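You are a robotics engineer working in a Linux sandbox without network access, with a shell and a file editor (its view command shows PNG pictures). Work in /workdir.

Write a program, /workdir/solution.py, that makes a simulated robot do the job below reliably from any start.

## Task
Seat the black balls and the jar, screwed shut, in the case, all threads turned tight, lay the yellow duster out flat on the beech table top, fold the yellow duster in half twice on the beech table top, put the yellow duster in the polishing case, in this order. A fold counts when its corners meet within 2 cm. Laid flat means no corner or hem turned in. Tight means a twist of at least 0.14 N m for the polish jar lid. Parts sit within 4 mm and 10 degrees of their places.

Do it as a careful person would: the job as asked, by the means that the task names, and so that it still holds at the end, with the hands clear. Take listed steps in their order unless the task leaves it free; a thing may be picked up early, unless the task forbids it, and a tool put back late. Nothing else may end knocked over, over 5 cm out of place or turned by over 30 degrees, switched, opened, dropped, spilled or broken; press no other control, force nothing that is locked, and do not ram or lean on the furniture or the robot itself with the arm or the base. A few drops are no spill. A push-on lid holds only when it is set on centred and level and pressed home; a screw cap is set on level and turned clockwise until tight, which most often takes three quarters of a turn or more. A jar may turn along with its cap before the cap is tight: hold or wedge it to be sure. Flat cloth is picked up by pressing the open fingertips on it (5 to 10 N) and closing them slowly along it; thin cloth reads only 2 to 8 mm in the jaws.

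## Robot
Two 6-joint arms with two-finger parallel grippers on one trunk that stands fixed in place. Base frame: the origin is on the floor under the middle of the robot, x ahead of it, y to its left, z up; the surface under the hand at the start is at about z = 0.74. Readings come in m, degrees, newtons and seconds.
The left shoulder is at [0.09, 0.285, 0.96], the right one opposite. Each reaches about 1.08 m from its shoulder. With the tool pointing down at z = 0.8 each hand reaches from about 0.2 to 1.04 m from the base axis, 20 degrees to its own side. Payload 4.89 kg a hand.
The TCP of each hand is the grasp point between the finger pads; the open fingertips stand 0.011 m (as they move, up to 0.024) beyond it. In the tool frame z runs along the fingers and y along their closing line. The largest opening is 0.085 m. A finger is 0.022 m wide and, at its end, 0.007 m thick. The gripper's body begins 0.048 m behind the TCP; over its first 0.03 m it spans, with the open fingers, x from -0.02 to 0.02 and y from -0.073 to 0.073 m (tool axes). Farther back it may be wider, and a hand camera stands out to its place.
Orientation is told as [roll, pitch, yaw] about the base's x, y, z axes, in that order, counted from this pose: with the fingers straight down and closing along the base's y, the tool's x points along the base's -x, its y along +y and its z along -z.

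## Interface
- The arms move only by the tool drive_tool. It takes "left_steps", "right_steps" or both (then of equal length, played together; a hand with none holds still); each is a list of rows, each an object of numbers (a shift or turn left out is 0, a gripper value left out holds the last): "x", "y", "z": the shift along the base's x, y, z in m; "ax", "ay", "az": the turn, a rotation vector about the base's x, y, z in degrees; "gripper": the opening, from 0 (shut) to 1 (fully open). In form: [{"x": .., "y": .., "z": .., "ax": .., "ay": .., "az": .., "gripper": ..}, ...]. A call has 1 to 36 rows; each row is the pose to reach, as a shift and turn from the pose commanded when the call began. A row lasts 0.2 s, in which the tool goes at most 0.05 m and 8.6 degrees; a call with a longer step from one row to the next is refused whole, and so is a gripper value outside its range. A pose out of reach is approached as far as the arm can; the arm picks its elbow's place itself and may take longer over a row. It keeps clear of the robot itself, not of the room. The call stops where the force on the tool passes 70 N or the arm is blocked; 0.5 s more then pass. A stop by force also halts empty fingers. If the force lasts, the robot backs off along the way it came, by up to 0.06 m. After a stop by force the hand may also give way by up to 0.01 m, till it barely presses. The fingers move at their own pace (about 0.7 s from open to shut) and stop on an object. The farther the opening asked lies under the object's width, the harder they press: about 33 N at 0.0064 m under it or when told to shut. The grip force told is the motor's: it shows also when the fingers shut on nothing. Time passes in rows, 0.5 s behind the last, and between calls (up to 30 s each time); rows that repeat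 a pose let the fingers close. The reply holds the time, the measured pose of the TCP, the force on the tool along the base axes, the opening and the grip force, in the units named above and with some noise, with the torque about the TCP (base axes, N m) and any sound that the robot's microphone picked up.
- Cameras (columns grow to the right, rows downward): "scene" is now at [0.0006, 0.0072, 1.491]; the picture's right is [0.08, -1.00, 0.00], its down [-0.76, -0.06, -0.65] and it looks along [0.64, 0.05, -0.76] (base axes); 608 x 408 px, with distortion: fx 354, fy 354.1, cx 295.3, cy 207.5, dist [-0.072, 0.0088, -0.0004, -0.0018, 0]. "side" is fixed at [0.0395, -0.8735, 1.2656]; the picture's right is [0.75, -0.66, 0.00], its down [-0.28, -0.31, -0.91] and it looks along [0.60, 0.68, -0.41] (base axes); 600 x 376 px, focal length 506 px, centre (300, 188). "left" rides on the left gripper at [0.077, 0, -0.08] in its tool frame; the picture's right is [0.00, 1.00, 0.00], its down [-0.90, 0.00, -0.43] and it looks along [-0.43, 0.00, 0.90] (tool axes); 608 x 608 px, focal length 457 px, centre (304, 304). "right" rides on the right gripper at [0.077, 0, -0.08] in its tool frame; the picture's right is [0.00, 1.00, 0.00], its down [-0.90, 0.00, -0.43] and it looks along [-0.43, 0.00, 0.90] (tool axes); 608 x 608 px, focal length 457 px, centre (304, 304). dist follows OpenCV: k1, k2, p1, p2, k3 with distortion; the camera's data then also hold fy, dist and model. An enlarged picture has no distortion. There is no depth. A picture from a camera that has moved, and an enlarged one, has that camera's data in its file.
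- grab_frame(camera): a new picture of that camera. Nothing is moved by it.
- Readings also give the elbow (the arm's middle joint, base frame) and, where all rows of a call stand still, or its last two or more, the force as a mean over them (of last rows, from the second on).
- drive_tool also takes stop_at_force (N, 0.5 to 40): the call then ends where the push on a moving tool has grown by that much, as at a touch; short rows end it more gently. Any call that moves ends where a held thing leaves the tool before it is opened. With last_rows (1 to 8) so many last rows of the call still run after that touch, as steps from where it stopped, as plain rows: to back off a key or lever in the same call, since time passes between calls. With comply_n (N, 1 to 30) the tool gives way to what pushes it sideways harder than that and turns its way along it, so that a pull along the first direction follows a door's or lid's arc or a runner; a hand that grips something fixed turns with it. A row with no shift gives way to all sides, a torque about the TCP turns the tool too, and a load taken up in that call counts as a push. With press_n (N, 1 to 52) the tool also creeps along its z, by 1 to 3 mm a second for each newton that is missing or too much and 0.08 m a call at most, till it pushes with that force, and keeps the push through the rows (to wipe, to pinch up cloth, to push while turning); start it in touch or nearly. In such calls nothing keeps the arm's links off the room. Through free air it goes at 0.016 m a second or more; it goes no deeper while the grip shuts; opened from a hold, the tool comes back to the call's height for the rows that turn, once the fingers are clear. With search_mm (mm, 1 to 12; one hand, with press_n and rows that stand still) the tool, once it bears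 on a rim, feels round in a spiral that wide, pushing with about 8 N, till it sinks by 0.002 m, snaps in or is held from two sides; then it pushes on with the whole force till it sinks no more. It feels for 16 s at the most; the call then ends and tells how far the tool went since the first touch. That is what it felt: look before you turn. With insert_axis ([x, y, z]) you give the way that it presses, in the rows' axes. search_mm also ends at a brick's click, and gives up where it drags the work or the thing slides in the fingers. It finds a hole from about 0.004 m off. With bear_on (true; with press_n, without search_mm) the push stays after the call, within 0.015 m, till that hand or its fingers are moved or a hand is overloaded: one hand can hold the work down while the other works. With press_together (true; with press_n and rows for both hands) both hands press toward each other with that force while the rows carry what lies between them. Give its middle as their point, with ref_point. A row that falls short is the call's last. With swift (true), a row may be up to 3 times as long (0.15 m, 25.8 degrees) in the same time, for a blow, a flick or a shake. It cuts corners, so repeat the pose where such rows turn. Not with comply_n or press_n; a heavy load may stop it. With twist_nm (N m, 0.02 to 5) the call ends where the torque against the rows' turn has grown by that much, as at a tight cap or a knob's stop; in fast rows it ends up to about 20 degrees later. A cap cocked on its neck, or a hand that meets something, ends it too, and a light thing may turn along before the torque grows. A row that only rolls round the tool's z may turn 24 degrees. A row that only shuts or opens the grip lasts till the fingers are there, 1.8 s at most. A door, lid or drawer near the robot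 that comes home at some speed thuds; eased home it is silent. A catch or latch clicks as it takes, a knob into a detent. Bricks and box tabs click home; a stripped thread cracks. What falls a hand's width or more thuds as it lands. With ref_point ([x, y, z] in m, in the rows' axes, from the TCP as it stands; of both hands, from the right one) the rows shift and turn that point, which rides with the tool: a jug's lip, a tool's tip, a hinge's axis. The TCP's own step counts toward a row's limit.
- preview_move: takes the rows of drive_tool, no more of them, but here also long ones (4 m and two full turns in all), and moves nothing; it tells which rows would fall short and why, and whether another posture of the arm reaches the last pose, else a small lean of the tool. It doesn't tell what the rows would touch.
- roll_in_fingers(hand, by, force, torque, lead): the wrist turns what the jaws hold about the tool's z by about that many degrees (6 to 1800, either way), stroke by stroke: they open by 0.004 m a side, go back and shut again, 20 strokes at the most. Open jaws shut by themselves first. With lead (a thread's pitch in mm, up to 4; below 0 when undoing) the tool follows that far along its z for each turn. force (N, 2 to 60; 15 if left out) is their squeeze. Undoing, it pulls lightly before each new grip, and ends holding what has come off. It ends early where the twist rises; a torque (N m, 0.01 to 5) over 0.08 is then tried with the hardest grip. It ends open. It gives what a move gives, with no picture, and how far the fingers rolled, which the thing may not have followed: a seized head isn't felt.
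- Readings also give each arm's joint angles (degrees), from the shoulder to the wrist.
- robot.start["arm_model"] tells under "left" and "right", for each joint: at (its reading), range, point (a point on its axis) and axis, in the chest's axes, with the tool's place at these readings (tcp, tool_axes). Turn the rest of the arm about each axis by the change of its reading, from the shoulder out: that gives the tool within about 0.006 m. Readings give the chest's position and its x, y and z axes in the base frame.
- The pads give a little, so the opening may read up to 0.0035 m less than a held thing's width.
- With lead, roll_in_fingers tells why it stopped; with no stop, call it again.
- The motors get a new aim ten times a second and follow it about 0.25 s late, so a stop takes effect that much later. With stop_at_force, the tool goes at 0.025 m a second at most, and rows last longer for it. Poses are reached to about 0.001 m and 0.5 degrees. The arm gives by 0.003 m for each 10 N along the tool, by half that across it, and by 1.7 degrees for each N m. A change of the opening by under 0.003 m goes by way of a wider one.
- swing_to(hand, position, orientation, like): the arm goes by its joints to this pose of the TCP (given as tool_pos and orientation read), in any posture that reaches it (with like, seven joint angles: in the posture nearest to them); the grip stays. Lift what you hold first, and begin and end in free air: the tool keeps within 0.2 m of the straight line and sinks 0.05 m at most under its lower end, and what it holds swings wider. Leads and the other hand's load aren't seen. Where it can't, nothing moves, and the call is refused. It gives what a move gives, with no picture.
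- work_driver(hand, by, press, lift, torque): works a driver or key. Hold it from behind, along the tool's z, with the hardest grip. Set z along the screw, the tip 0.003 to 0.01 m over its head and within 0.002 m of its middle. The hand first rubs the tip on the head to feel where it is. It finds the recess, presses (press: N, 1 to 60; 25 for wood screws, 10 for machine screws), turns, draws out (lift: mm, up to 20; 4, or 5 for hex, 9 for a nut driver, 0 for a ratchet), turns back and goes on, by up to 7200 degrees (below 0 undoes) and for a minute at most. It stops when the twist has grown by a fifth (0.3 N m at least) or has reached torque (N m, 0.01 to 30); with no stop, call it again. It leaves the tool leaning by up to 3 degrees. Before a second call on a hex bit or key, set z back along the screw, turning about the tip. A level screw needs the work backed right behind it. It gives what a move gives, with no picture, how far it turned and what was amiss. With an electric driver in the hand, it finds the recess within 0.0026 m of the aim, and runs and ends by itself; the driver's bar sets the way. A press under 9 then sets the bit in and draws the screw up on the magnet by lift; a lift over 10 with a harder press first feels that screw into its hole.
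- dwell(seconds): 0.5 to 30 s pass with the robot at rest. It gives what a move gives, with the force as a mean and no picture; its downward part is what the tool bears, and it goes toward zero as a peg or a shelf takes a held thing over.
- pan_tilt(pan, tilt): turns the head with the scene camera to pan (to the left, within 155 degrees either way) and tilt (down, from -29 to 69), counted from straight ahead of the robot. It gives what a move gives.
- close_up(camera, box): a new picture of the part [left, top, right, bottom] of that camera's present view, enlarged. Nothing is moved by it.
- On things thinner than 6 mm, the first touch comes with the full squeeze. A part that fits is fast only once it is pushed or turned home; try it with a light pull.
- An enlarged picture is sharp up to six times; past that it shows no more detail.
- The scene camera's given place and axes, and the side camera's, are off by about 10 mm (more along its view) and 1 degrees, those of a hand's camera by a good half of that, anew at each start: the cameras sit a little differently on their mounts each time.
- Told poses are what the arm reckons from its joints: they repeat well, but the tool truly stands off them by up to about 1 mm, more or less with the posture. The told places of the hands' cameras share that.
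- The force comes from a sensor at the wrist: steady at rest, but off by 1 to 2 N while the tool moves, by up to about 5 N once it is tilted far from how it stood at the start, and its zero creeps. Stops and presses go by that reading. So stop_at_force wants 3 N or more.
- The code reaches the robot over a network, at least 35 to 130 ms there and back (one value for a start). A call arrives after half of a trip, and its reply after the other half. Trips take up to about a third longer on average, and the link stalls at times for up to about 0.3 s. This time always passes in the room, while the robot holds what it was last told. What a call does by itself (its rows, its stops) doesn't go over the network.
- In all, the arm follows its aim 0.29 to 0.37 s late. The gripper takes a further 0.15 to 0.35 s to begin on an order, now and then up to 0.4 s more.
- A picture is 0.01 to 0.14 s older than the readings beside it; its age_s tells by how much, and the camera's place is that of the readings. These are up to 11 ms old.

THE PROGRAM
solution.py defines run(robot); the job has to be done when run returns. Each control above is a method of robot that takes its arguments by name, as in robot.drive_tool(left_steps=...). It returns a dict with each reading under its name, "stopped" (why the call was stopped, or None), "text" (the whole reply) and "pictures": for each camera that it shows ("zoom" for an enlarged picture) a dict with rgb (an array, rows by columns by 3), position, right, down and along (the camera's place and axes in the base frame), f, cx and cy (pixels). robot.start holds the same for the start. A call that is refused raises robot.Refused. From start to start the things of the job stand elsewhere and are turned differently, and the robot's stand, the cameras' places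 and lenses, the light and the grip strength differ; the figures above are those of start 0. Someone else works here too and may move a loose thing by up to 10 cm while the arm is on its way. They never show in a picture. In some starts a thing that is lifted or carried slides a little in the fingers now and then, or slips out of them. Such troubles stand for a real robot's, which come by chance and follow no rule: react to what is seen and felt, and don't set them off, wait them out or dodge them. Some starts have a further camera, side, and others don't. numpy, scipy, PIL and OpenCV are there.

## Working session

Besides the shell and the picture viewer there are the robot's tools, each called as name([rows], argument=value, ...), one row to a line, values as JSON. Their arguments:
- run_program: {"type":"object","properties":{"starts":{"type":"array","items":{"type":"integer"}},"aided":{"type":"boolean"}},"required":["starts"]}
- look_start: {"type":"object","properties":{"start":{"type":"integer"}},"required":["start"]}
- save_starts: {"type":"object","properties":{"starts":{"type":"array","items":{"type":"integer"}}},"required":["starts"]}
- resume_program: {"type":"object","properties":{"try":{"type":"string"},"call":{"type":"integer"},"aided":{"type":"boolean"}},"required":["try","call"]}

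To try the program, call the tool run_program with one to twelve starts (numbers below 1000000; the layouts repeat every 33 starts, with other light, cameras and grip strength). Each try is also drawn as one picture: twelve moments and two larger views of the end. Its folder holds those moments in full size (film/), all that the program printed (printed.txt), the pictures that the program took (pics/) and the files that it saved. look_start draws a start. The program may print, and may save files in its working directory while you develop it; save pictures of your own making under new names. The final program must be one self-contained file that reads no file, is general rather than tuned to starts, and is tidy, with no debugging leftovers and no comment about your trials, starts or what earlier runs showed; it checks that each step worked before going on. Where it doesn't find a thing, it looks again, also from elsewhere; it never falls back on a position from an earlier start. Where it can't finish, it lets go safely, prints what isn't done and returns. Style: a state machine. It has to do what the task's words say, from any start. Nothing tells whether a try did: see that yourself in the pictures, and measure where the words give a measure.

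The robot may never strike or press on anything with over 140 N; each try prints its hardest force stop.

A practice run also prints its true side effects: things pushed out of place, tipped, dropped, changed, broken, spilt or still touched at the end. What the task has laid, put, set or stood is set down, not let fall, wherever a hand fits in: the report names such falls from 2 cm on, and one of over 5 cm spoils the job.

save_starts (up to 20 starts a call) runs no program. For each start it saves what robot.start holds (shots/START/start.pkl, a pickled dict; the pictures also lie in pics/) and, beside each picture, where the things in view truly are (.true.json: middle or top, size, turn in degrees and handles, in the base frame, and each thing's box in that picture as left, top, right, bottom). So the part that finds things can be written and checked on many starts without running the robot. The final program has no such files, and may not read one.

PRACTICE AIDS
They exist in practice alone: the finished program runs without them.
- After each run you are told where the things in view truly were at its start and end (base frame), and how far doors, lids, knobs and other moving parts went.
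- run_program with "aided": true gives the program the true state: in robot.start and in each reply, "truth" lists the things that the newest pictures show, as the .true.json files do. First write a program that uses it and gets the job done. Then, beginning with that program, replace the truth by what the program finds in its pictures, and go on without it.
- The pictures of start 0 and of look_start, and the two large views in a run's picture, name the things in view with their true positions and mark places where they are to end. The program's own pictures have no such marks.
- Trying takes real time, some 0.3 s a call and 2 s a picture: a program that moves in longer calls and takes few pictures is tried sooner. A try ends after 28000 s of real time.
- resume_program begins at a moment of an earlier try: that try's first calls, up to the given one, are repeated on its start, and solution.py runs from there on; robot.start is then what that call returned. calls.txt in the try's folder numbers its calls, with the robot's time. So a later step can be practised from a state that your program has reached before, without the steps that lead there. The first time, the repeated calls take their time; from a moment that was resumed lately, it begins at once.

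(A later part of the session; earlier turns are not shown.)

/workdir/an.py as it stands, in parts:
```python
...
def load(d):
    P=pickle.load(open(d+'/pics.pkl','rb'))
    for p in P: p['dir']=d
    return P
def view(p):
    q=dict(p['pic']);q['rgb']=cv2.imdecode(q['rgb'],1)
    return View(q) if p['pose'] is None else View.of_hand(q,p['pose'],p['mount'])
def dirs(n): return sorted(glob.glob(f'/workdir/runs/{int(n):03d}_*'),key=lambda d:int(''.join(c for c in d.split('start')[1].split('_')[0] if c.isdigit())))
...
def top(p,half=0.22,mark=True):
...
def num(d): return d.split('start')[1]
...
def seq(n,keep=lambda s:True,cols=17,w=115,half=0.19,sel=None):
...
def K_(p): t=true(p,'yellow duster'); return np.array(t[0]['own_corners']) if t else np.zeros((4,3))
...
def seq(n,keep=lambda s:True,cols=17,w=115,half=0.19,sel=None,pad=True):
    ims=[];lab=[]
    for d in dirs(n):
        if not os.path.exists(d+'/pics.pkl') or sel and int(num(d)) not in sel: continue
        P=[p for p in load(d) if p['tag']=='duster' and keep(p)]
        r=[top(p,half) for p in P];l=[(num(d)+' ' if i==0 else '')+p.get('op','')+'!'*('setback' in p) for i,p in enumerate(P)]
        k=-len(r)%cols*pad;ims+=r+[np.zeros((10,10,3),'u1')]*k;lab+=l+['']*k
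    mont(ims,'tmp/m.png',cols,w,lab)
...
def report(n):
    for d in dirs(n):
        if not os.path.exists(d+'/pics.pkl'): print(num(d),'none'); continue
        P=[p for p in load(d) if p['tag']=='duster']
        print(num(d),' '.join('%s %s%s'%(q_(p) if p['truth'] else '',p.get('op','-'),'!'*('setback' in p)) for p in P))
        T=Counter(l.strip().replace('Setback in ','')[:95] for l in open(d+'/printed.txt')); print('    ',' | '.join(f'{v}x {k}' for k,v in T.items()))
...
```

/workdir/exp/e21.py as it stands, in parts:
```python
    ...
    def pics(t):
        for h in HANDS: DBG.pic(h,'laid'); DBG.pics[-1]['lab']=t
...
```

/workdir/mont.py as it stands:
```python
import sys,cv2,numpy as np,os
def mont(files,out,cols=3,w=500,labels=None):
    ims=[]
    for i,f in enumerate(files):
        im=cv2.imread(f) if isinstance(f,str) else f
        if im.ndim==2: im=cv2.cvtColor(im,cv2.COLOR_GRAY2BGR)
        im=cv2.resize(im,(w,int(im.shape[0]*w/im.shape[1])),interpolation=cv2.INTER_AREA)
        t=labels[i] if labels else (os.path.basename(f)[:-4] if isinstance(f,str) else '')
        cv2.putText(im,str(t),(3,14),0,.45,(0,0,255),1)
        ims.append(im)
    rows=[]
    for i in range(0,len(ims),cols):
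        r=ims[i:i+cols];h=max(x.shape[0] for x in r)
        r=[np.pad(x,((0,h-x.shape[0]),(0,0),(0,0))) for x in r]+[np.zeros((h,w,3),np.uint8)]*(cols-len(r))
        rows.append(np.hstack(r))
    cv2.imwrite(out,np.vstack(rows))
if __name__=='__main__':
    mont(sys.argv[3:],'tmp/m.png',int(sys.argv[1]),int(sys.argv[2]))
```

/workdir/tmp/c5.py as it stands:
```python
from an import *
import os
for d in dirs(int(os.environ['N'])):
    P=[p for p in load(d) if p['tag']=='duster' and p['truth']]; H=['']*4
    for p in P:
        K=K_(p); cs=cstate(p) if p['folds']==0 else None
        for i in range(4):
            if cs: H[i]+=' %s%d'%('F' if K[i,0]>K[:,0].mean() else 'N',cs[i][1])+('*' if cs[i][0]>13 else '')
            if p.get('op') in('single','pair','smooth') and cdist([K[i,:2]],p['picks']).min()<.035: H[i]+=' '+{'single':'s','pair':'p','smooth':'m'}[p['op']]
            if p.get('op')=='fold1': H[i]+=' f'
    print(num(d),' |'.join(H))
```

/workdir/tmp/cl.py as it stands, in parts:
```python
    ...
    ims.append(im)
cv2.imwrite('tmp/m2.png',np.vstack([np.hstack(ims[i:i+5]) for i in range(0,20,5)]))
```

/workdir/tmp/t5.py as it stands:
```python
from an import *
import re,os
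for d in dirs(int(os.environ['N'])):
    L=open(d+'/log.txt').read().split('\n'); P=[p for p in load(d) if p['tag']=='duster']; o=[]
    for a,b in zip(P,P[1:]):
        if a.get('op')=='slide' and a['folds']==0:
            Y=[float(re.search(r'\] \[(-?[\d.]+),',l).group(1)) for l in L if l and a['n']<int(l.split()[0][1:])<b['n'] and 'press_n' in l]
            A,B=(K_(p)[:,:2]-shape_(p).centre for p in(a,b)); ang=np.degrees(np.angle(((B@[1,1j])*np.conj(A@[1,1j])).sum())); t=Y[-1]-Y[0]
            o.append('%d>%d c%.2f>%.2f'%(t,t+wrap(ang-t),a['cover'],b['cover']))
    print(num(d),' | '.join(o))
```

run_program(starts=[133,135,137,139,142,144,147,150,152,156,161,163], aided=true)

```text
start 133: the program ran to its end; ended at 817 s after 380 calls; force stops 0; side effects: none; picture: runs/044_start133/film.png
truly, at the start (base frame, m): polish jar middle [0.503, -0.173, 0.763], turned -91.0 degrees; black ball middle [0.511, -0.238, 0.751], turned -99.0 degrees; black ball middle [0.538, -0.333, 0.746], turned 11.0 degrees; polish jar lid middle [0.586, -0.031, 0.746], turned 66.0 degrees; yellow duster middle [0.674, 0.459, 0.762], its own corners [[0.671, 0.469, 0.741], [0.635, 0.357, 0.741], [0.63, 0.455, 0.789], [0.727, 0.56, 0.74]], 23% lying open; beech table top top [0.743, 0.08, 0.74], turned 90.0 degrees; polishing case top [0.679, -0.235, 0.745], turned -90.0 degrees; ball rest middle [0.507, -0.258, 0.744], turned -13.0 degrees; polishing case middle [0.713, -0.235, 0.75], turned -90.0 degrees
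truly, at the end (base frame, m): polish jar middle [0.806, -0.235, 0.767], turned -152.0 degrees; black ball middle [0.805, -0.305, 0.762], turned -99.0 degrees; black ball middle [0.806, -0.164, 0.762], turned 11.0 degrees; polish jar lid middle [0.806, -0.235, 0.788], turned -37.0 degrees; yellow duster middle [0.678, -0.239, 0.75], its own corners [[0.757, -0.184, 0.746], [0.763, -0.2, 0.747], [0.76, -0.182, 0.746], [0.744, -0.173, 0.747]], 26% lying open; beech table top top [0.743, 0.08, 0.74], turned 90.0 degrees; polishing case top [0.68, -0.235, 0.745], turned -90.0 degrees; ball rest middle [0.507, -0.258, 0.744], turned -13.0 degrees
truly, parts that move: light switch rocker turns from -7 (shut) to 7 (open) degrees: 7 at the start, 7 to 7 on the way, 7 at the end
The job is done.

start 135: the program ran to its end; ended at 701 s after 340 calls; force stops 0; side effects: none; picture: runs/044_start135/film.png
truly, at the start (base frame, m): polish jar middle [0.606, -0.454, 0.763], turned -111.0 degrees; black ball middle [0.71, -0.464, 0.746], turned 165.0 degrees; polish jar lid middle [0.723, -0.019, 0.746], turned -124.0 degrees; yellow duster middle [0.77, 0.311, 0.76], its own corners [[0.752, 0.31, 0.745], [0.776, 0.208, 0.742], [0.724, 0.309, 0.802], [0.814, 0.446, 0.743]], 19% lying open; beech table top top [0.843, 0.03, 0.74], turned 90.0 degrees; polishing case top [0.779, -0.285, 0.745], turned -90.0 degrees; ball rest middle [0.617, -0.368, 0.744], turned 0.0 degrees; polishing case middle [0.813, -0.285, 0.75], turned -90.0 degrees
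truly, at the end (base frame, m): polish jar middle [0.906, -0.285, 0.767], turned -152.0 degrees; polish jar lid middle [0.906, -0.285, 0.788], turned 139.0 degrees; yellow duster middle [0.77, -0.284, 0.751], its own corners [[0.825, -0.203, 0.75], [0.821, -0.204, 0.746], [0.836, -0.221, 0.751], [0.827, -0.213, 0.748]], 25% lying open; beech table top top [0.843, 0.03, 0.74], turned 90.0 degrees; polishing case top [0.78, -0.285, 0.745], turned -90.0 degrees; ball rest middle [0.617, -0.368, 0.744], turned 0.0 degrees
truly, parts that move: light switch rocker turns from -7 (shut) to 7 (open) degrees: 7 at the start, 7 to 7 on the way, 7 at the end
The job is done.

start 137: the program ran to its end; ended at 1466 s after 644 calls; force stops 0; side effects: none; picture: runs/044_start137/film.png
truly, at the start (base frame, m): polish jar middle [0.555, -0.135, 0.763], turned -41.0 degrees; black ball middle [0.523, -0.209, 0.746], turned 161.0 degrees; black ball middle [0.672, -0.328, 0.746], turned 93.0 degrees; polish jar lid middle [0.56, 0.071, 0.746], turned -54.0 degrees; yellow duster middle [0.658, 0.503, 0.754], its own corners [[0.678, 0.506, 0.741], [0.683, 0.415, 0.741], [0.608, 0.519, 0.754], [0.66, 0.635, 0.741]], 22% lying open; beech table top top [0.793, 0.13, 0.74], turned 90.0 degrees; polishing case top [0.729, -0.185, 0.745], turned -90.0 degrees; ball rest middle [0.567, -0.268, 0.744], turned 0.0 degrees; polishing case middle [0.763, -0.185, 0.75], turned -90.0 degrees
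truly, at the end (base frame, m): polish jar middle [0.859, -0.186, 0.767], turned -32.0 degrees; black ball middle [0.859, -0.255, 0.762], turned 178.0 degrees; black ball middle [0.86, -0.116, 0.762], turned 92.0 degrees; polish jar lid middle [0.859, -0.186, 0.788], turned -155.0 degrees; yellow duster middle [0.739, -0.187, 0.748], its own corners [[0.815, -0.123, 0.746], [0.814, -0.144, 0.753], [0.813, -0.121, 0.75], [0.815, -0.128, 0.746]], 26% lying open; beech table top top [0.793, 0.13, 0.74], turned 90.0 degrees; polishing case top [0.733, -0.185, 0.745], turned -90.0 degrees; ball rest middle [0.567, -0.268, 0.744], turned 0.0 degrees
truly, parts that move: light switch rocker turns from -7 (shut) to 7 (open) degrees: 7 at the start, 7 to 7 on the way, 7 at the end
Setback in seating the jar: stopped in row 10 (right hand): the held thing left the tool; the commanded pose is now the measured one
The job is done.

start 139: the program ran to its end; ended at 949 s after 448 calls; force stops 0; side effects: none; picture: runs/044_start139/film.png
truly, at the start (base frame, m): polish jar middle [0.464, -0.13, 0.762], turned 63.0 degrees; black ball middle [0.507, -0.438, 0.746], turned -16.0 degrees; black ball middle [0.533, -0.221, 0.746], turned 129.0 degrees; polish jar lid middle [0.666, -0.063, 0.746], turned 150.0 degrees; yellow duster middle [0.69, 0.392, 0.757], its own corners [[0.688, 0.4, 0.741], [0.64, 0.299, 0.742], [0.712, 0.32, 0.741], [0.771, 0.489, 0.741]], 28% lying open; beech table top top [0.743, 0.03, 0.74], turned 90.0 degrees; polishing case top [0.679, -0.285, 0.745], turned -90.0 degrees; ball rest middle [0.517, -0.368, 0.744], turned 0.0 degrees; polishing case middle [0.713, -0.285, 0.75], turned -90.0 degrees
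truly, at the end (base frame, m): polish jar middle [0.805, -0.285, 0.767], turned 28.0 degrees; black ball middle [0.805, -0.355, 0.762], turned 76.0 degrees; polish jar lid middle [0.805, -0.285, 0.788], turned 60.0 degrees; yellow duster middle [0.682, -0.29, 0.751], its own corners [[0.755, -0.221, 0.746], [0.758, -0.23, 0.747], [0.758, -0.229, 0.746], [0.663, -0.281, 0.767]], 25% lying open; beech table top top [0.743, 0.03, 0.74], turned 90.0 degrees; polishing case top [0.679, -0.285, 0.745], turned -90.0 degrees; ball rest middle [0.517, -0.368, 0.744], turned 0.0 degrees
Setback in laying the duster flat: the fingers have no hold of the duster
Setback in laying the duster flat: the fingers have no hold of the duster
Setback in laying the duster flat: the fingers have no hold of the duster
The job is done.

start 142: the program ran to its end; ended at 1257 s after 552 calls; force stops 0; side effects: none; picture: runs/044_start142/film.png
truly, at the start (base frame, m): polish jar middle [0.475, -0.491, 0.763], turned -69.0 degrees; black ball middle [0.233, -0.771, 0.746], turned -24.0 degrees; black ball middle [0.163, -0.674, 0.746], turned -86.0 degrees; polish jar lid middle [0.335, -0.531, 0.746], turned -160.0 degrees; yellow duster middle [0.912, -0.26, 0.757], its own corners [[0.917, -0.239, 0.741], [0.84, -0.313, 0.741], [0.987, -0.338, 0.741], [0.978, -0.172, 0.741]], 29% lying open; beech table top top [0.688, -0.504, 0.74], turned 45.0 degrees; polishing case top [0.42, -0.682, 0.745], turned -135.0 degrees; ball rest middle [0.247, -0.626, 0.744], turned -45.0 degrees; polishing case middle [0.444, -0.706, 0.75], turned -135.0 degrees
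truly, at the end (base frame, m): polish jar middle [0.509, -0.771, 0.767], turned -77.0 degrees; black ball middle [0.559, -0.722, 0.762], turned 21.0 degrees; black ball middle [0.46, -0.821, 0.762], turned -46.0 degrees; polish jar lid middle [0.509, -0.771, 0.788], turned 110.0 degrees; yellow duster middle [0.768, -0.343, 0.742], its own corners [[0.94, -0.453, 0.741], [0.872, -0.172, 0.741], [0.59, -0.234, 0.741], [0.66, -0.507, 0.744]], 95% lying open; beech table top top [0.688, -0.504, 0.74], turned 45.0 degrees; polishing case top [0.42, -0.682, 0.745], turned -135.0 degrees; light switch rocker middle [1.226, -0.377, 1.143], turned to 7.0 degrees (shut -7.0, open 7.0)
truly, parts that move: light switch rocker turns from -7 (shut) to 7 (open) degrees: 7 at the start, 7 to 7 on the way, 7 at the end
Setback in laying the duster flat: the fingers have no hold of the duster
Setback in laying the duster flat: the fingers have no hold of the duster
Setback in laying the duster flat: the fingers have no hold of the duster
CUT

start 144: the program ran to its end; ended at 956 s after 434 calls; force stops 0; side effects: none; picture: runs/044_start144/film.png
truly, at the start (base frame, m): polish jar middle [0.708, -0.463, 0.763], turned -115.0 degrees; black ball middle [0.599, -0.207, 0.746], turned -95.0 degrees; black ball middle [0.579, -0.326, 0.751], turned -79.0 degrees; polish jar lid middle [0.672, -0.103, 0.746], turned -151.0 degrees; yellow duster middle [0.776, 0.352, 0.762], its own corners [[0.786, 0.357, 0.74], [0.767, 0.25, 0.742], [0.723, 0.362, 0.765], [0.825, 0.466, 0.741]], 23% lying open; beech table top top [0.793, 0.03, 0.74], turned 90.0 degrees; polishing case top [0.729, -0.285, 0.745], turned -90.0 degrees; ball rest middle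 [0.571, -0.306, 0.744], turned 23.0 degrees; polishing case middle [0.763, -0.285, 0.75], turned -90.0 degrees
truly, at the end (base frame, m): polish jar middle [0.855, -0.285, 0.767], turned -91.0 degrees; black ball middle [0.855, -0.355, 0.762], turned -95.0 degrees; black ball middle [0.856, -0.215, 0.762], turned -87.0 degrees; polish jar lid middle [0.855, -0.285, 0.788], turned 116.0 degrees; yellow duster middle [0.735, -0.283, 0.749], its own corners [[0.808, -0.212, 0.746], [0.808, -0.211, 0.746], [0.807, -0.214, 0.749], [0.811, -0.244, 0.751]], 27% lying open; beech table top top [0.793, 0.03, 0.74], turned 90.0 degrees; polishing case top [0.729, -0.285, 0.745], turned -90.0 degrees; ball rest middle [0.571, -0.306, 0.744], turned 23.0 degrees
Setback in laying the duster flat: the fingers have no hold of the duster
The job is done.

start 147: the program ran to its end; ended at 774 s after 355 calls; force stops 0; side effects: none; picture: runs/044_start147/film.png
truly, at the start (base frame, m): polish jar middle [0.625, -0.124, 0.763], turned -27.0 degrees; black ball middle [0.566, -0.197, 0.746], turned -170.0 degrees; black ball middle [0.529, -0.377, 0.746], turned 72.0 degrees; polish jar lid middle [0.577, -0.311, 0.746], turned -80.0 degrees; yellow duster middle [0.78, 0.344, 0.76], its own corners [[0.792, 0.341, 0.741], [0.753, 0.248, 0.741], [0.805, 0.297, 0.767], [0.78, 0.471, 0.741]], 22% lying open; beech table top top [0.793, -0.02, 0.74], turned 90.0 degrees; polishing case top [0.729, -0.335, 0.745], turned -90.0 degrees; ball rest middle [0.567, -0.418, 0.744], turned 0.0 degrees; polishing case middle [0.763, -0.335, 0.75], turned -90.0 degrees
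truly, at the end (base frame, m): polish jar middle [0.855, -0.335, 0.767], turned -32.0 degrees; black ball middle [0.854, -0.406, 0.762], turned 174.0 degrees; black ball middle [0.855, -0.265, 0.762], turned 87.0 degrees; polish jar lid middle [0.855, -0.335, 0.788], turned -168.0 degrees; yellow duster middle [0.727, -0.342, 0.747], its own corners [[0.801, -0.278, 0.747], [0.803, -0.278, 0.746], [0.802, -0.277, 0.746], [0.801, -0.282, 0.75]], 26% lying open; beech table top top [0.793, -0.02, 0.74], turned 90.0 degrees; polishing case top [0.729, -0.335, 0.745], turned -90.0 degrees; ball rest middle [0.567, -0.418, 0.744], turned 0.0 degrees
truly, parts that move: light switch rocker turns from -7 (shut) to 7 (open) degrees: 7 at the start, 7 to 7 on the way, 7 at the end
Setback in screwing the jar shut: the lid is no longer where it was seen
Setback in the first fold: the fingers have no hold of the duster
The job is done.

start 150: the program ran to its end; ended at 1164 s after 644 calls; force stops 0; side effects: none; picture: runs/044_start150/film.png
truly, at the start (base frame, m): polish jar middle [0.603, -0.259, 0.763], turned -174.0 degrees; black ball middle [0.745, -0.132, 0.746], turned 20.0 degrees; black ball middle [0.605, -0.196, 0.746], turned -118.0 degrees; polish jar lid middle [0.712, -0.494, 0.746], turned 35.0 degrees; yellow duster middle [0.696, 0.377, 0.762], its own corners [[0.704, 0.39, 0.741], [0.729, 0.297, 0.741], [0.664, 0.344, 0.787], [0.67, 0.509, 0.741]], 20% lying open; beech table top top [0.843, 0.03, 0.74], turned 90.0 degrees; polishing case top [0.779, -0.285, 0.745], turned -90.0 degrees; ball rest middle [0.617, -0.368, 0.744], turned 0.0 degrees; polishing case middle [0.813, -0.285, 0.75], turned -90.0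 degrees
truly, at the end (base frame, m): polish jar middle [0.617, -0.258, 0.761], turned -11.0 degrees; black ball middle [0.905, -0.355, 0.762], turned -134.0 degrees; polish jar lid middle [0.712, -0.494, 0.746], turned 35.0 degrees; yellow duster middle [0.696, 0.377, 0.762], its own corners [[0.704, 0.39, 0.741], [0.729, 0.297, 0.741], [0.664, 0.344, 0.787], [0.67, 0.509, 0.741]], 20% lying open; beech table top top [0.843, 0.03, 0.74], turned 90.0 degrees; polishing case top [0.779, -0.285, 0.745], turned -90.0 degrees; ball rest middle [0.617, -0.368, 0.744], turned 0.0 degrees
truly, parts that move: light switch rocker turns from -7 (shut) to 7 (open) degrees: 7 at the start, 7 to 7 on the way, 7 at the end; door lever turns from 0 (shut) to 40 (open) degrees: -0 at the start, -0 to -0 on the way, -0 at the end
Setback in seating the jar: stopped in row 13 (right hand): the held thing left the tool; the commanded pose is now the measured one
Setback in seating the jar: no loose jar is in sight
Setback in seating the jar: no loose jar is in sight
Setback in seating the jar: no loose jar is in sight
Setback in seating the jar: no loose jar is in sight
Setback in seating the jar: no loose jar is in sight
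Setback in seating the jar: no loose jar is in sight
Setback in seating the jar: no loose jar is in sight
Setback in seating the jar: no loose jar is in sight
Setback in seating the jar: no loose jar is in sight
Setback in seating the jar: no loose jar is in sight
Setback in seating the jar: no loose jar is in sight
Setback in seating the jar: no loose jar is in sight
Setback in seating the jar: no loose jar is in sight
Not done: seating the jar and what follows it.

start 152: the program ran to its end; ended at 2333 s after 1118 calls; force stops 0; side effects: none; picture: runs/044_start152/film.png
truly, at the start (base frame, m): polish jar middle [0.673, -0.099, 0.763], turned -171.0 degrees; black ball middle [0.765, -0.329, 0.746], turned 27.0 degrees; black ball middle [0.718, 0.086, 0.746], turned -131.0 degrees; polish jar lid middle [0.673, -0.179, 0.746], turned -36.0 degrees; yellow duster middle [0.851, 0.407, 0.759], its own corners [[0.865, 0.403, 0.741], [0.836, 0.302, 0.746], [0.847, 0.419, 0.797], [0.901, 0.54, 0.741]], 24% lying open; beech table top top [0.893, 0.13, 0.74], turned 90.0 degrees; polishing case top [0.829, -0.185, 0.745], turned -90.0 degrees; ball rest middle [0.667, -0.268, 0.744], turned 0.0 degrees; polishing case middle [0.863, -0.185, 0.75], turned -90.0 degrees
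truly, at the end (base frame, m): polish jar middle [0.956, -0.185, 0.767], turned 148.0 degrees; black ball middle [0.955, -0.115, 0.762], turned 102.0 degrees; polish jar lid middle [0.956, -0.185, 0.788], turned -152.0 degrees; yellow duster middle [0.831, -0.194, 0.75], its own corners [[0.906, -0.135, 0.746], [0.905, -0.135, 0.748], [0.904, -0.129, 0.749], [0.904, -0.142, 0.752]], 24% lying open; beech table top top [0.893, 0.13, 0.74], turned 90.0 degrees; polishing case top [0.83, -0.185, 0.745], turned -90.0 degrees; ball rest middle [0.667, -0.268, 0.744], turned 0.0 degrees
truly, parts that move: light switch rocker turns from -7 (shut) to 7 (open) degrees: 7 at the start, 7 to 7 on the way, 7 at the end
Setback in laying the duster flat: the fingers have no hold of the duster
Setback in seating the jar: no loose jar is in sight
Setback in seating the jar: no loose jar is in sight
Setback in seating the jar: no loose jar is in sight
Setback in seating the jar: no loose jar is in sight
Setback in seating the jar: no loose jar is in sight
Setback in seating the jar: no loose jar is in sight
Setback in seating the jar: no loose jar is in sight
Setback in seating the jar: no loose jar is in sight
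Setback in seating the jar: no loose jar is in sight
Setback in seating the jar: no loose jar is in sight
Setback in seating the jar: no loose jar is in sight
Setback in seating the jar: no loose jar is in sight
Not done: seating the jar and what follows it.

start 156: the program ran to its end; ended at 1228 s after 572 calls; force stops 0; side effects: none; picture: runs/044_start156/film.png
truly, at the start (base frame, m): polish jar middle [0.681, -0.256, 0.763], turned -148.0 degrees; black ball middle [0.696, -0.591, 0.746], turned -155.0 degrees; black ball middle [0.736, -0.593, 0.746], turned -167.0 degrees; polish jar lid middle [0.671, -0.35, 0.746], turned 120.0 degrees; yellow duster middle [0.85, 0.206, 0.758], its own corners [[0.878, 0.193, 0.741], [0.828, 0.102, 0.744], [0.827, 0.239, 0.787], [0.898, 0.339, 0.741]], 22% lying open; beech table top top [0.893, -0.12, 0.74], turned 90.0 degrees; polishing case top [0.829, -0.435, 0.745], turned -90.0 degrees; ball rest middle [0.667, -0.518, 0.744], turned 0.0 degrees
truly, at the end (base frame, m): polish jar middle [0.956, -0.435, 0.767], turned -152.0 degrees; black ball middle [0.956, -0.504, 0.762], turned -125.0 degrees; black ball middle [0.956, -0.365, 0.762], turned -137.0 degrees; polish jar lid middle [0.956, -0.435, 0.788], turned 29.0 degrees; yellow duster middle [0.828, -0.437, 0.748], its own corners [[0.903, -0.376, 0.746], [0.904, -0.388, 0.75], [0.902, -0.371, 0.748], [0.905, -0.373, 0.746]], 26% lying open; beech table top top [0.893, -0.12, 0.74], turned 90.0 degrees; polishing case top [0.83, -0.435, 0.745], turned -90.0 degrees; ball rest middle [0.667, -0.518, 0.744], turned 0.0 degrees
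The job is done.

start 161: the program ran to its end; ended at 875 s after 395 calls; force stops 0; side effects: none; picture: runs/044_start161/film.png
truly, at the start (base frame, m): polish jar middle [0.65, 0.024, 0.763], turned -147.0 degrees; black ball middle [0.48, -0.029, 0.746], turned -75.0 degrees; black ball middle [0.623, -0.382, 0.746], turned -123.0 degrees; polish jar lid middle [0.531, -0.026, 0.746], turned 89.0 degrees; yellow duster middle [0.717, 0.453, 0.757], its own corners [[0.729, 0.463, 0.741], [0.724, 0.352, 0.743], [0.713, 0.409, 0.773], [0.761, 0.597, 0.741]], 27% lying open; beech table top top [0.743, 0.13, 0.74], turned 90.0 degrees; polishing case top [0.679, -0.185, 0.745], turned -90.0 degrees; ball rest middle [0.517, -0.268, 0.744], turned 0.0 degrees; polishing case middle [0.713, -0.185, 0.75], turned -90.0 degrees; light switch rocker middle [1.034, 0.6, 1.143], turned to 7.0 degrees (shut -7.0, open 7.0)
truly, at the end (base frame, m): polish jar middle [0.805, -0.185, 0.767], turned 148.0 degrees; black ball middle [0.805, -0.255, 0.762], turned -89.0 degrees; black ball middle [0.805, -0.115, 0.762], turned -108.0 degrees; polish jar lid middle [0.805, -0.185, 0.788], turned -16.0 degrees; yellow duster middle [0.68, -0.191, 0.749], its own corners [[0.749, -0.125, 0.746], [0.754, -0.141, 0.749], [0.752, -0.125, 0.751], [0.751, -0.125, 0.75]], 25% lying open; beech table top top [0.743, 0.13, 0.74], turned 90.0 degrees; polishing case top [0.679, -0.185, 0.745], turned -90.0 degrees; ball rest middle [0.517, -0.268, 0.744], turned 0.0 degrees
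truly, parts that move: light switch rocker turns from -7 (shut) to 7 (open) degrees: 7 at the start, 7 to 7 on the way, 7 at the end
The job is done.

start 163: the program ran to its end; ended at 578 s after 354 calls; force stops 0; side effects: none; picture: runs/044_start163/film.png
truly, at the start (base frame, m): polish jar middle [0.706, -0.131, 0.763], turned 15.0 degrees; black ball middle [0.685, -0.198, 0.746], turned -125.0 degrees; black ball middle [0.759, 0.073, 0.746], turned -46.0 degrees; polish jar lid middle [0.823, -0.358, 0.746], turned 70.0 degrees; yellow duster middle [0.896, 0.485, 0.76], its own corners [[0.929, 0.459, 0.741], [0.864, 0.374, 0.759], [0.867, 0.515, 0.79], [0.945, 0.629, 0.741]], 26% lying open; beech table top top [0.943, 0.13, 0.74], turned 90.0 degrees; polishing case top [0.879, -0.185, 0.745], turned -90.0 degrees; ball rest middle [0.717, -0.268, 0.744], turned 0.0 degrees
truly, at the end (base frame, m): polish jar middle [1.006, -0.185, 0.767], turned 28.0 degrees; black ball middle [1.005, -0.115, 0.762], turned -93.0 degrees; polish jar lid middle [1.006, -0.185, 0.788], turned -26.0 degrees; yellow duster middle [0.896, 0.485, 0.76], its own corners [[0.929, 0.459, 0.741], [0.864, 0.374, 0.759], [0.867, 0.515, 0.79], [0.945, 0.629, 0.741]], 26% lying open; beech table top top [0.943, 0.13, 0.74], turned 90.0 degrees; polishing case top [0.88, -0.185, 0.745], turned -90.0 degrees; ball rest middle [0.717, -0.268, 0.744], turned 0.0 degrees
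truly, parts that move: light switch rocker turns from -7 (shut) to 7 (open) degrees: 7 at the start, 7 to 7 on the way, 7 at the end
Setback in seating the balls: stopped in row 29 (right hand): the held thing left the tool; the commanded pose is now the measured one
Setback in screwing the jar shut: the lid is no longer where it was seen
Setback in screwing the jar shut: the lid is no longer where it was seen
Setback in screwing the jar shut: the lid is no longer where it was seen
Setback in screwing the jar shut: no loose lid is in sight
Setback in screwing the jar shut: the lid is no longer where it was seen
Setback in screwing the jar shut: the lid is no longer where it was seen
Setback in screwing the jar shut: no loose lid is in sight
Setback in screwing the jar shut: the lid is no longer where it was seen
Setback in screwing the jar shut: the lid is no longer where it was seen
Not done: screwing the jar shut and what follows it.
```

```bash
cd /workdir; cat > tmp/x.py <<'E'
from an import *
report(44)
seq(44,cols=16,w=120)
E
python3 - < tmp/x.py;  N=44 python3 - < tmp/c5.py; N=44 python3 - < tmp/t5.py; grep -h "turned.*True" runs/044*/log.txt | awk '{printf "%d ", $4}'
```

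```text
133 107 pair 164 slide 158 pair 150 slide 155 pair 249 slide 227 pair 272 smooth 275 pair 273 smooth 281 fold1 19 slide 19 fold2 21 slide 22 stow 33 -
     1x The job is done.
135 105 slide 107 pair 163 slide 160 pair 106 pair 260 smooth 284 fold1 15 slide 21 fold2 10 slide 9 stow 23 -
     1x The job is done.
137 91 pair 110 slide 109 pair 285 fold1 9 slide 29 fold2 17 slide 16 stow 47 single 33 slide 40 pair 113 slide 113 pair 114 slide 142 pair 278 slide 198 pair 287 fold1 41 slide 41 fold2 41 single 31 slide 47 pair 201 slide 198 pair 283 fold1 20 slide 19 fold2 21 slide 19 stow 23 -
     1x seating the jar: stopped in row 10 (right hand): the held thing left the tool; the commanded po | 1x The job is done.
139 75 slide 128 pair 223 slide 219 pair! 222 pair! 225 pair! 222 slide 215 pair 105 slide 102 pair 179 pair 134 slide 131 pair 279 fold1 19 slide 19 fold2 112 slide 119 stow 112 -
     3x laying the duster flat: the fingers have no hold of the duster | 1x The job is done.
142 91 slide 82 pair! 78 slide 86 pair 205 slide 203 pair 264 smooth 283 slide 186 slide 200 pair! 217 pair 270 smooth 283 fold1 6 slide 6 fold2 21 slide 20 stow 26 single 13 slide 12 pair! 9 pair 116 slide 105 pair 200 slide 198 pair 283 slide 211 slide 233 pair 282 -
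     3x laying the duster flat: the fingers have no hold of the duster | 1x CUT
144 109 pair! 103 slide 102 pair 102 slide 166 pair 180 pair 279 slide 212 pair 269 smooth 279 slide 217 pair 271 smooth 279 pair 289 fold1 5 slide 5 fold2 11 slide 11 stow 34 -
     1x laying the duster flat: the fingers have no hold of the duster | 1x The job is done.
147 76 pair 91 slide 83 pair 269 smooth 280 fold1! 262 slide 214 pair 289 fold1 6 slide 8 fold2 11 slide 10 stow 6 -
     1x screwing the jar shut: the lid is no longer where it was seen | 1x the first fold: the fingers have no hold of the duster | 1x The job is done.
150 
     1x seating the jar: stopped in row 13 (right hand): the held thing left the tool; the commanded po | 13x seating the jar: no loose jar is in sight | 1x Not done: seating the jar and what follows it.
152 105 slide 103 pair 95 slide 118 pair! 100 pair 268 smooth 275 pair 289 fold1 9 slide 8 fold2 13 slide 14 stow 15 single 9 slide 17 pair 38 slide 46 pair 56 slide 42 pair 49 slide 60 pair 204 slide 187 pair 270 pair 285 fold1 12 slide 12 fold2 13 slide 12 stow 13 -!
     1x laying the duster flat: the fingers have no hold of the duster | 12x seating the jar: no loose jar is in sight | 1x Not done: seating the jar and what follows it.
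156 104 pair 84 slide 91 pair 146 pair 275 slide 201 pair 271 smooth 272 slide 147 slide 213 pair 275 smooth 278 slide 217 pair 266 smooth 277 slide 196 pair 278 slide 237 pair 266 smooth 283 fold1 2 slide 3 fold2 13 slide 13 slide 13 stow 17 -
     1x The job is done.
161 65 pair 164 slide 164 pair 186 slide 229 pair 245 slide 243 pair 151 slide 148 pair 276 smooth 287 fold1 21 slide 20 fold2 14 slide 12 stow 17 -
     1x The job is done.
163 
     1x seating the balls: stopped in row 29 (right hand): the held thing left the tool; the commanded  | 7x screwing the jar shut: the lid is no longer where it was seen | 2x screwing the jar shut: no loose lid is in sight | 1x Not done: screwing the jar shut and what follows it.
133  p p F0 N5 m N4 p F0 m F3 f | p p F0 p F0 F0 p F2 F2 f | N0 p F0 F0 N0 N0 f | p p N10 N8 N7 N6 N6 f
135  N6 N8 f | p F0 m F0 f | p p F1* m F2 f | p p N8 N6 f
137  p F1 f p F0 N1 f p F0 f | p N0 f p p F0 p F0 f p F0 f | N0 f p N0 p F0 f p N0 f | p F0 f p N0 N0 f N0 f
139  p p N8 f | p p p p N0 f | p p p p p F0 f | p p p p p F0 f
142  p F0* m F4 p p F2 F5 f N3 p F0 | p F0 F0 N0 N0 f p N0 p F0 | p p N0 N0 N1 N1 f p p p F0 N0 | N3 N3 p p F0* m F3 f p p F2 N3
144  p p F0 p F0 m F0 N0 N0 p F0 f | p p p F0 N0 N0 N0 N0 N0 f | N1 N2 N2 p F0 m F1 N1 f | p p p N3 p F0 F0 p F0 F0 p F0 f
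147  p F0 m F1 f F1 N2 f | p N0 N0 f N0 N0 f | N0 N0 f N0 p F0 f | p F0 F0 f F0 p F0 f
150  | | |
152  p p F5 F5 N4 f p p N2 p F0 f | p N0 m N2 N2 f p N6 N5 f | N0 N0 p F0 f p F1 N1 f | p p F0 m F0 p F0 f p p p F1 p F1 f
156  p p F0 N0 m N0 p F0 F0 N0 N0 N0 p F1 m F4 f | p N3 N3 N2 p F2 F2 p F1 F1 N1 p F0 F0 f | N0 p F0 F0 N0 m N0 p F0* m F0 p F0 N0 N0 f | p p F0 p F0* m F0* N0 N0 N0 N0 p F0 N0 N0 f
161  p p p F0 m F0 f | p p F0 m F0 f | p p N0 N0 f | p p p p N16 N16 f
163  | | |
133 -118>-108 c0.42>0.41 | -118>-121 c0.50>0.49 | -87>-83 c0.87>0.74
135 -160>-142 c0.19>0.21 | 115>114 c0.45>0.43
137 -149>-141 c0.59>0.56 | -179>-175 c0.17>0.17 | 130>108 c0.43>0.46 | 105>101 c0.77>0.69 | -90>-96 c0.97>0.82 | -151>-131 c0.31>0.28 | -178>-168 c0.77>0.71
139 -140>-139 c0.26>0.30 | 123>125 c0.42>0.42 | 123>121 c0.40>0.43 | -119>-101 c0.70>0.62 | 168>177 c0.74>0.70
142 6>16 c0.27>0.30 | -17>-7 c0.27>0.30 | 175>174 c0.72>0.67 | 179>171 c0.96>0.72 | -89>-60 c0.72>0.73 | 167>165 c0.23>0.24 | -130>-132 c0.67>0.64 | -91>-99 c0.78>0.75 | -89>-92 c0.97>0.73 | -90>-83 c0.73>0.71
144 -158>-140 c0.21>0.23 | 140>132 c0.39>0.42 | -88>-86 c0.94>0.80 | -90>-93 c0.98>0.85
147 -157>-154 c0.44>0.42 | -178>-182 c0.90>0.82
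150 
152 41>42 c0.23>0.25 | -152>-143 c0.61>0.58 | 97>104 c0.24>0.26 | 152>151 c0.32>0.34 | -166>-159 c0.50>0.50 | -110>-99 c0.63>0.53 | -81>-84 c0.84>0.76
156 -134>-133 c0.52>0.50 | 86>73 c0.97>0.73 | 179>166 c0.97>0.78 | -75>-58 c0.78>0.75 | -87>-84 c0.97>0.76 | -92>-95 c0.96>0.82 | 177>177 c0.98>0.80
161 -127>-129 c0.39>0.39 | 127>125 c0.41>0.44 | -129>-132 c0.42>0.42 | -97>-90 c0.74>0.72
163 
442 443 444 440 443 443 444 444 442 443 444 
```

```bash
cd /workdir; cat > tmp/c6.py <<'E'
from an import *
import os
ims=[];lab=[]
for d in dirs(int(os.environ['N'])):
    if not os.path.exists(d+'/pics.pkl'): continue
    P=[p for p in load(d) if p['tag'] in('duster','laid')]
    for i,p in enumerate(P):
        if p.get('op')=='stow':
            print(num(d),p['n'],p.get('widths'))
            for q in P[i:i+5]:
                K=K_(q); print('    ',str(np.round((K-[*np.median(K[:,:2],0),.74])*1000).astype(int).tolist()).replace(', ',','),np.median(K[:,:2],0).round(3))
                ims.append(top(q,.12) if q['tag']=='duster' else np.ascontiguousarray(view(q).rgb[...,::-1])); lab.append(num(d))
mont(ims,'tmp/m2.png',10,190,lab)
E
N=44 python3 - < tmp/c6.py
```

```text
133 354 [[0.0024], [0.0024], [0.0024]]
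     [[0,3,1],[3,-5,6],[0,-3,3],[-16,6,4]] [0.764 0.064]
     [[-1,2,1],[4,-16,2],[0,-1,1],[-16,11,3]] [0.776 0.041]
     [[-1,-2,1],[1,-16,3],[3,2,1],[-13,11,1]] [ 0.768 -0.082]
     [[-2,-1,6],[6,-18,6],[2,1,6],[-15,9,7]] [ 0.771 -0.183]
     [[-1,-1,6],[5,-17,7],[2,1,6],[-14,10,7]] [ 0.758 -0.183]
135 308 [[0.0032], [0.0032], [0.0032]]
     [[-2,6,5],[1,2,1],[1,-2,8],[-2,-3,4]] [0.864 0.016]
     [[-2,7,9],[1,3,1],[3,-10,9],[-3,-4,7]] [0.86 0.01]
     [[-2,9,6],[-1,5,1],[10,-18,7],[2,-4,2]] [ 0.829 -0.104]
     [[-1,6,15],[-6,7,6],[11,-19,13],[1,-5,10]] [ 0.834 -0.207]
     [[-1,5,10],[-5,5,6],[10,-13,11],[1,-5,8]] [ 0.826 -0.208]
137 283 [[0.002], [0.002], [0.002]]
     [[0,0,17],[-4,0,12],[1,3,1],[3,-1,1]] [0.821 0.118]
     [[1,-27,11],[-6,-1,14],[-1,5,1],[2,1,1]] [0.82  0.112]
     [[1,-38,13],[-10,1,15],[-2,4,1],[1,-1,1]] [ 0.818 -0.01 ]
     [[9,-44,12],[-8,1,22],[-1,6,6],[1,-1,6]] [ 0.817 -0.114]
     [[9,-41,15],[-9,2,20],[-1,3,6],[0,-2,6]] [ 0.8   -0.115]
137 618 [[0.0065], [0.0065], [0.0065]]
     [[2,7,1],[-1,-6,6],[-9,10,3],[0,-6,2]] [0.82  0.111]
     [[4,6,1],[-1,-9,8],[-3,10,3],[1,-6,2]] [0.822 0.099]
     [[0,4,1],[4,-19,5],[-2,10,1],[-1,-4,2]] [ 0.808 -0.012]
     [[0,3,6],[2,-22,11],[0,5,8],[0,-3,7]] [ 0.817 -0.12 ]
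     [[0,3,6],[-1,-18,13],[-2,5,10],[0,-3,6]] [ 0.814 -0.126]
139 404 [[0.0037], [0.0037], [0.0037]]
     [[-1,3,2],[1,-3,2],[0,10,1],[-91,-67,5]] [0.762 0.012]
     [[-1,3,2],[1,-3,2],[2,5,1],[-89,-56,36]] [0.767 0.002]
     [[-1,9,1],[1,-4,2],[2,4,1],[-83,-34,59]] [ 0.762 -0.126]
     [[-1,6,6],[1,-2,7],[1,2,6],[-89,-45,45]] [ 0.77  -0.232]
     [[-1,9,6],[2,-1,7],[2,1,6],[-93,-52,27]] [ 0.756 -0.23 ]
142 363 [[0.0028], [0.0028], [0.0028]]
     [[-3,9,13],[-3,2,12],[3,-6,1],[4,-2,1]] [ 0.688 -0.529]
     [[-8,-1,7],[-4,1,9],[4,-3,1],[5,0,1]] [ 0.678 -0.526]
     [[-14,-4,7],[-9,1,8],[10,-1,1],[11,1,1]] [ 0.583 -0.598]
     [[-13,-4,14],[-11,2,18],[10,0,7],[12,0,6]] [ 0.508 -0.669]
     [[-13,1,17],[-10,5,19],[10,-2,7],[11,-1,6]] [ 0.5   -0.672]
144 402 [[0.0061], [0.0055], [0.0061]]
     [[2,2,1],[1,-1,2],[-2,1,3],[-1,-7,7]] [0.814 0.017]
     [[2,1,1],[1,-1,2],[-2,2,3],[-4,-15,7]] [0.818 0.002]
     [[1,0,1],[0,0,1],[0,2,2],[-2,-21,3]] [ 0.798 -0.109]
     [[-1,3,6],[-2,2,7],[1,-2,9],[1,-26,10]] [ 0.806 -0.214]
     [[0,1,6],[0,2,6],[-1,-1,9],[3,-31,11]] [ 0.808 -0.213]
147 323 [[0.0032], [0.0032], [0.0032]]
     [[-6,0,2],[1,0,2],[3,4,1],[-1,-5,4]] [ 0.814 -0.034]
     [[-3,2,2],[2,-2,2],[3,3,1],[-2,-4,5]] [ 0.814 -0.046]
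     [[-2,1,2],[2,-1,1],[1,2,1],[0,-3,3]] [ 0.8   -0.172]
     [[-1,0,7],[0,0,6],[0,2,6],[0,-3,10]] [ 0.812 -0.285]
     [[-1,0,7],[1,0,6],[0,1,6],[-1,-4,10]] [ 0.802 -0.278]
152 317 [[0.004], [0.004], [0.004]]
     [[-4,3,5],[0,-3,4],[2,4,1],[0,-4,12]] [0.906 0.115]
     [[-1,3,6],[1,-3,3],[3,3,1],[-2,-8,12]] [0.911 0.098]
     [[0,4,1],[-2,-2,2],[-1,2,1],[3,-9,5]] [ 0.897 -0.02 ]
     [[1,1,7],[-3,0,8],[0,0,6],[4,-14,13]] [ 0.912 -0.125]
     [[0,2,7],[-3,2,7],[1,-2,6],[3,-10,13]] [ 0.896 -0.127]
152 582 [[0.0044], [0.0044], [0.0044]]
     [[2,5,1],[1,-3,4],[0,3,5],[-2,-5,6]] [0.906 0.114]
     [[2,3,1],[0,-3,2],[0,3,3],[-1,-10,9]] [0.913 0.098]
     [[1,1,1],[0,-1,2],[0,6,1],[0,-6,9]] [ 0.914 -0.032]
     [[2,1,6],[1,-1,8],[0,5,9],[0,-10,15]] [ 0.916 -0.134]
     [[1,0,6],[0,0,8],[-1,6,9],[-1,-7,12]] [ 0.905 -0.135]
156 540 [[0.0041], [0.0041], [0.0041]]
     [[0,1,1],[3,-11,6],[-3,0,4],[1,0,1]] [ 0.912 -0.131]
     [[1,1,1],[-1,-15,6],[-3,1,3],[2,-1,1]] [ 0.916 -0.148]
     [[-1,1,1],[1,-14,5],[-3,4,2],[1,-1,1]] [ 0.907 -0.272]
     [[-1,-1,6],[1,-18,10],[-1,2,9],[1,1,6]] [ 0.918 -0.378]
     [[0,-2,6],[1,-14,10],[-1,4,8],[2,2,6]] [ 0.904 -0.374]
161 369 [[0.0041], [0.0041], [0.0041]]
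     [[1,4,1],[1,-7,6],[-2,1,7],[-1,-1,6]] [0.763 0.113]
     [[2,4,1],[-1,-12,5],[0,1,5],[0,-1,4]] [0.769 0.096]
     [[-1,2,1],[3,-15,2],[0,0,3],[-2,-1,2]] [ 0.742 -0.014]
     [[-8,3,6],[8,-18,6],[4,-2,8],[-4,2,9]] [ 0.757 -0.124]
     [[-3,0,6],[2,-16,9],[0,0,11],[-1,0,10]] [ 0.752 -0.125]
```

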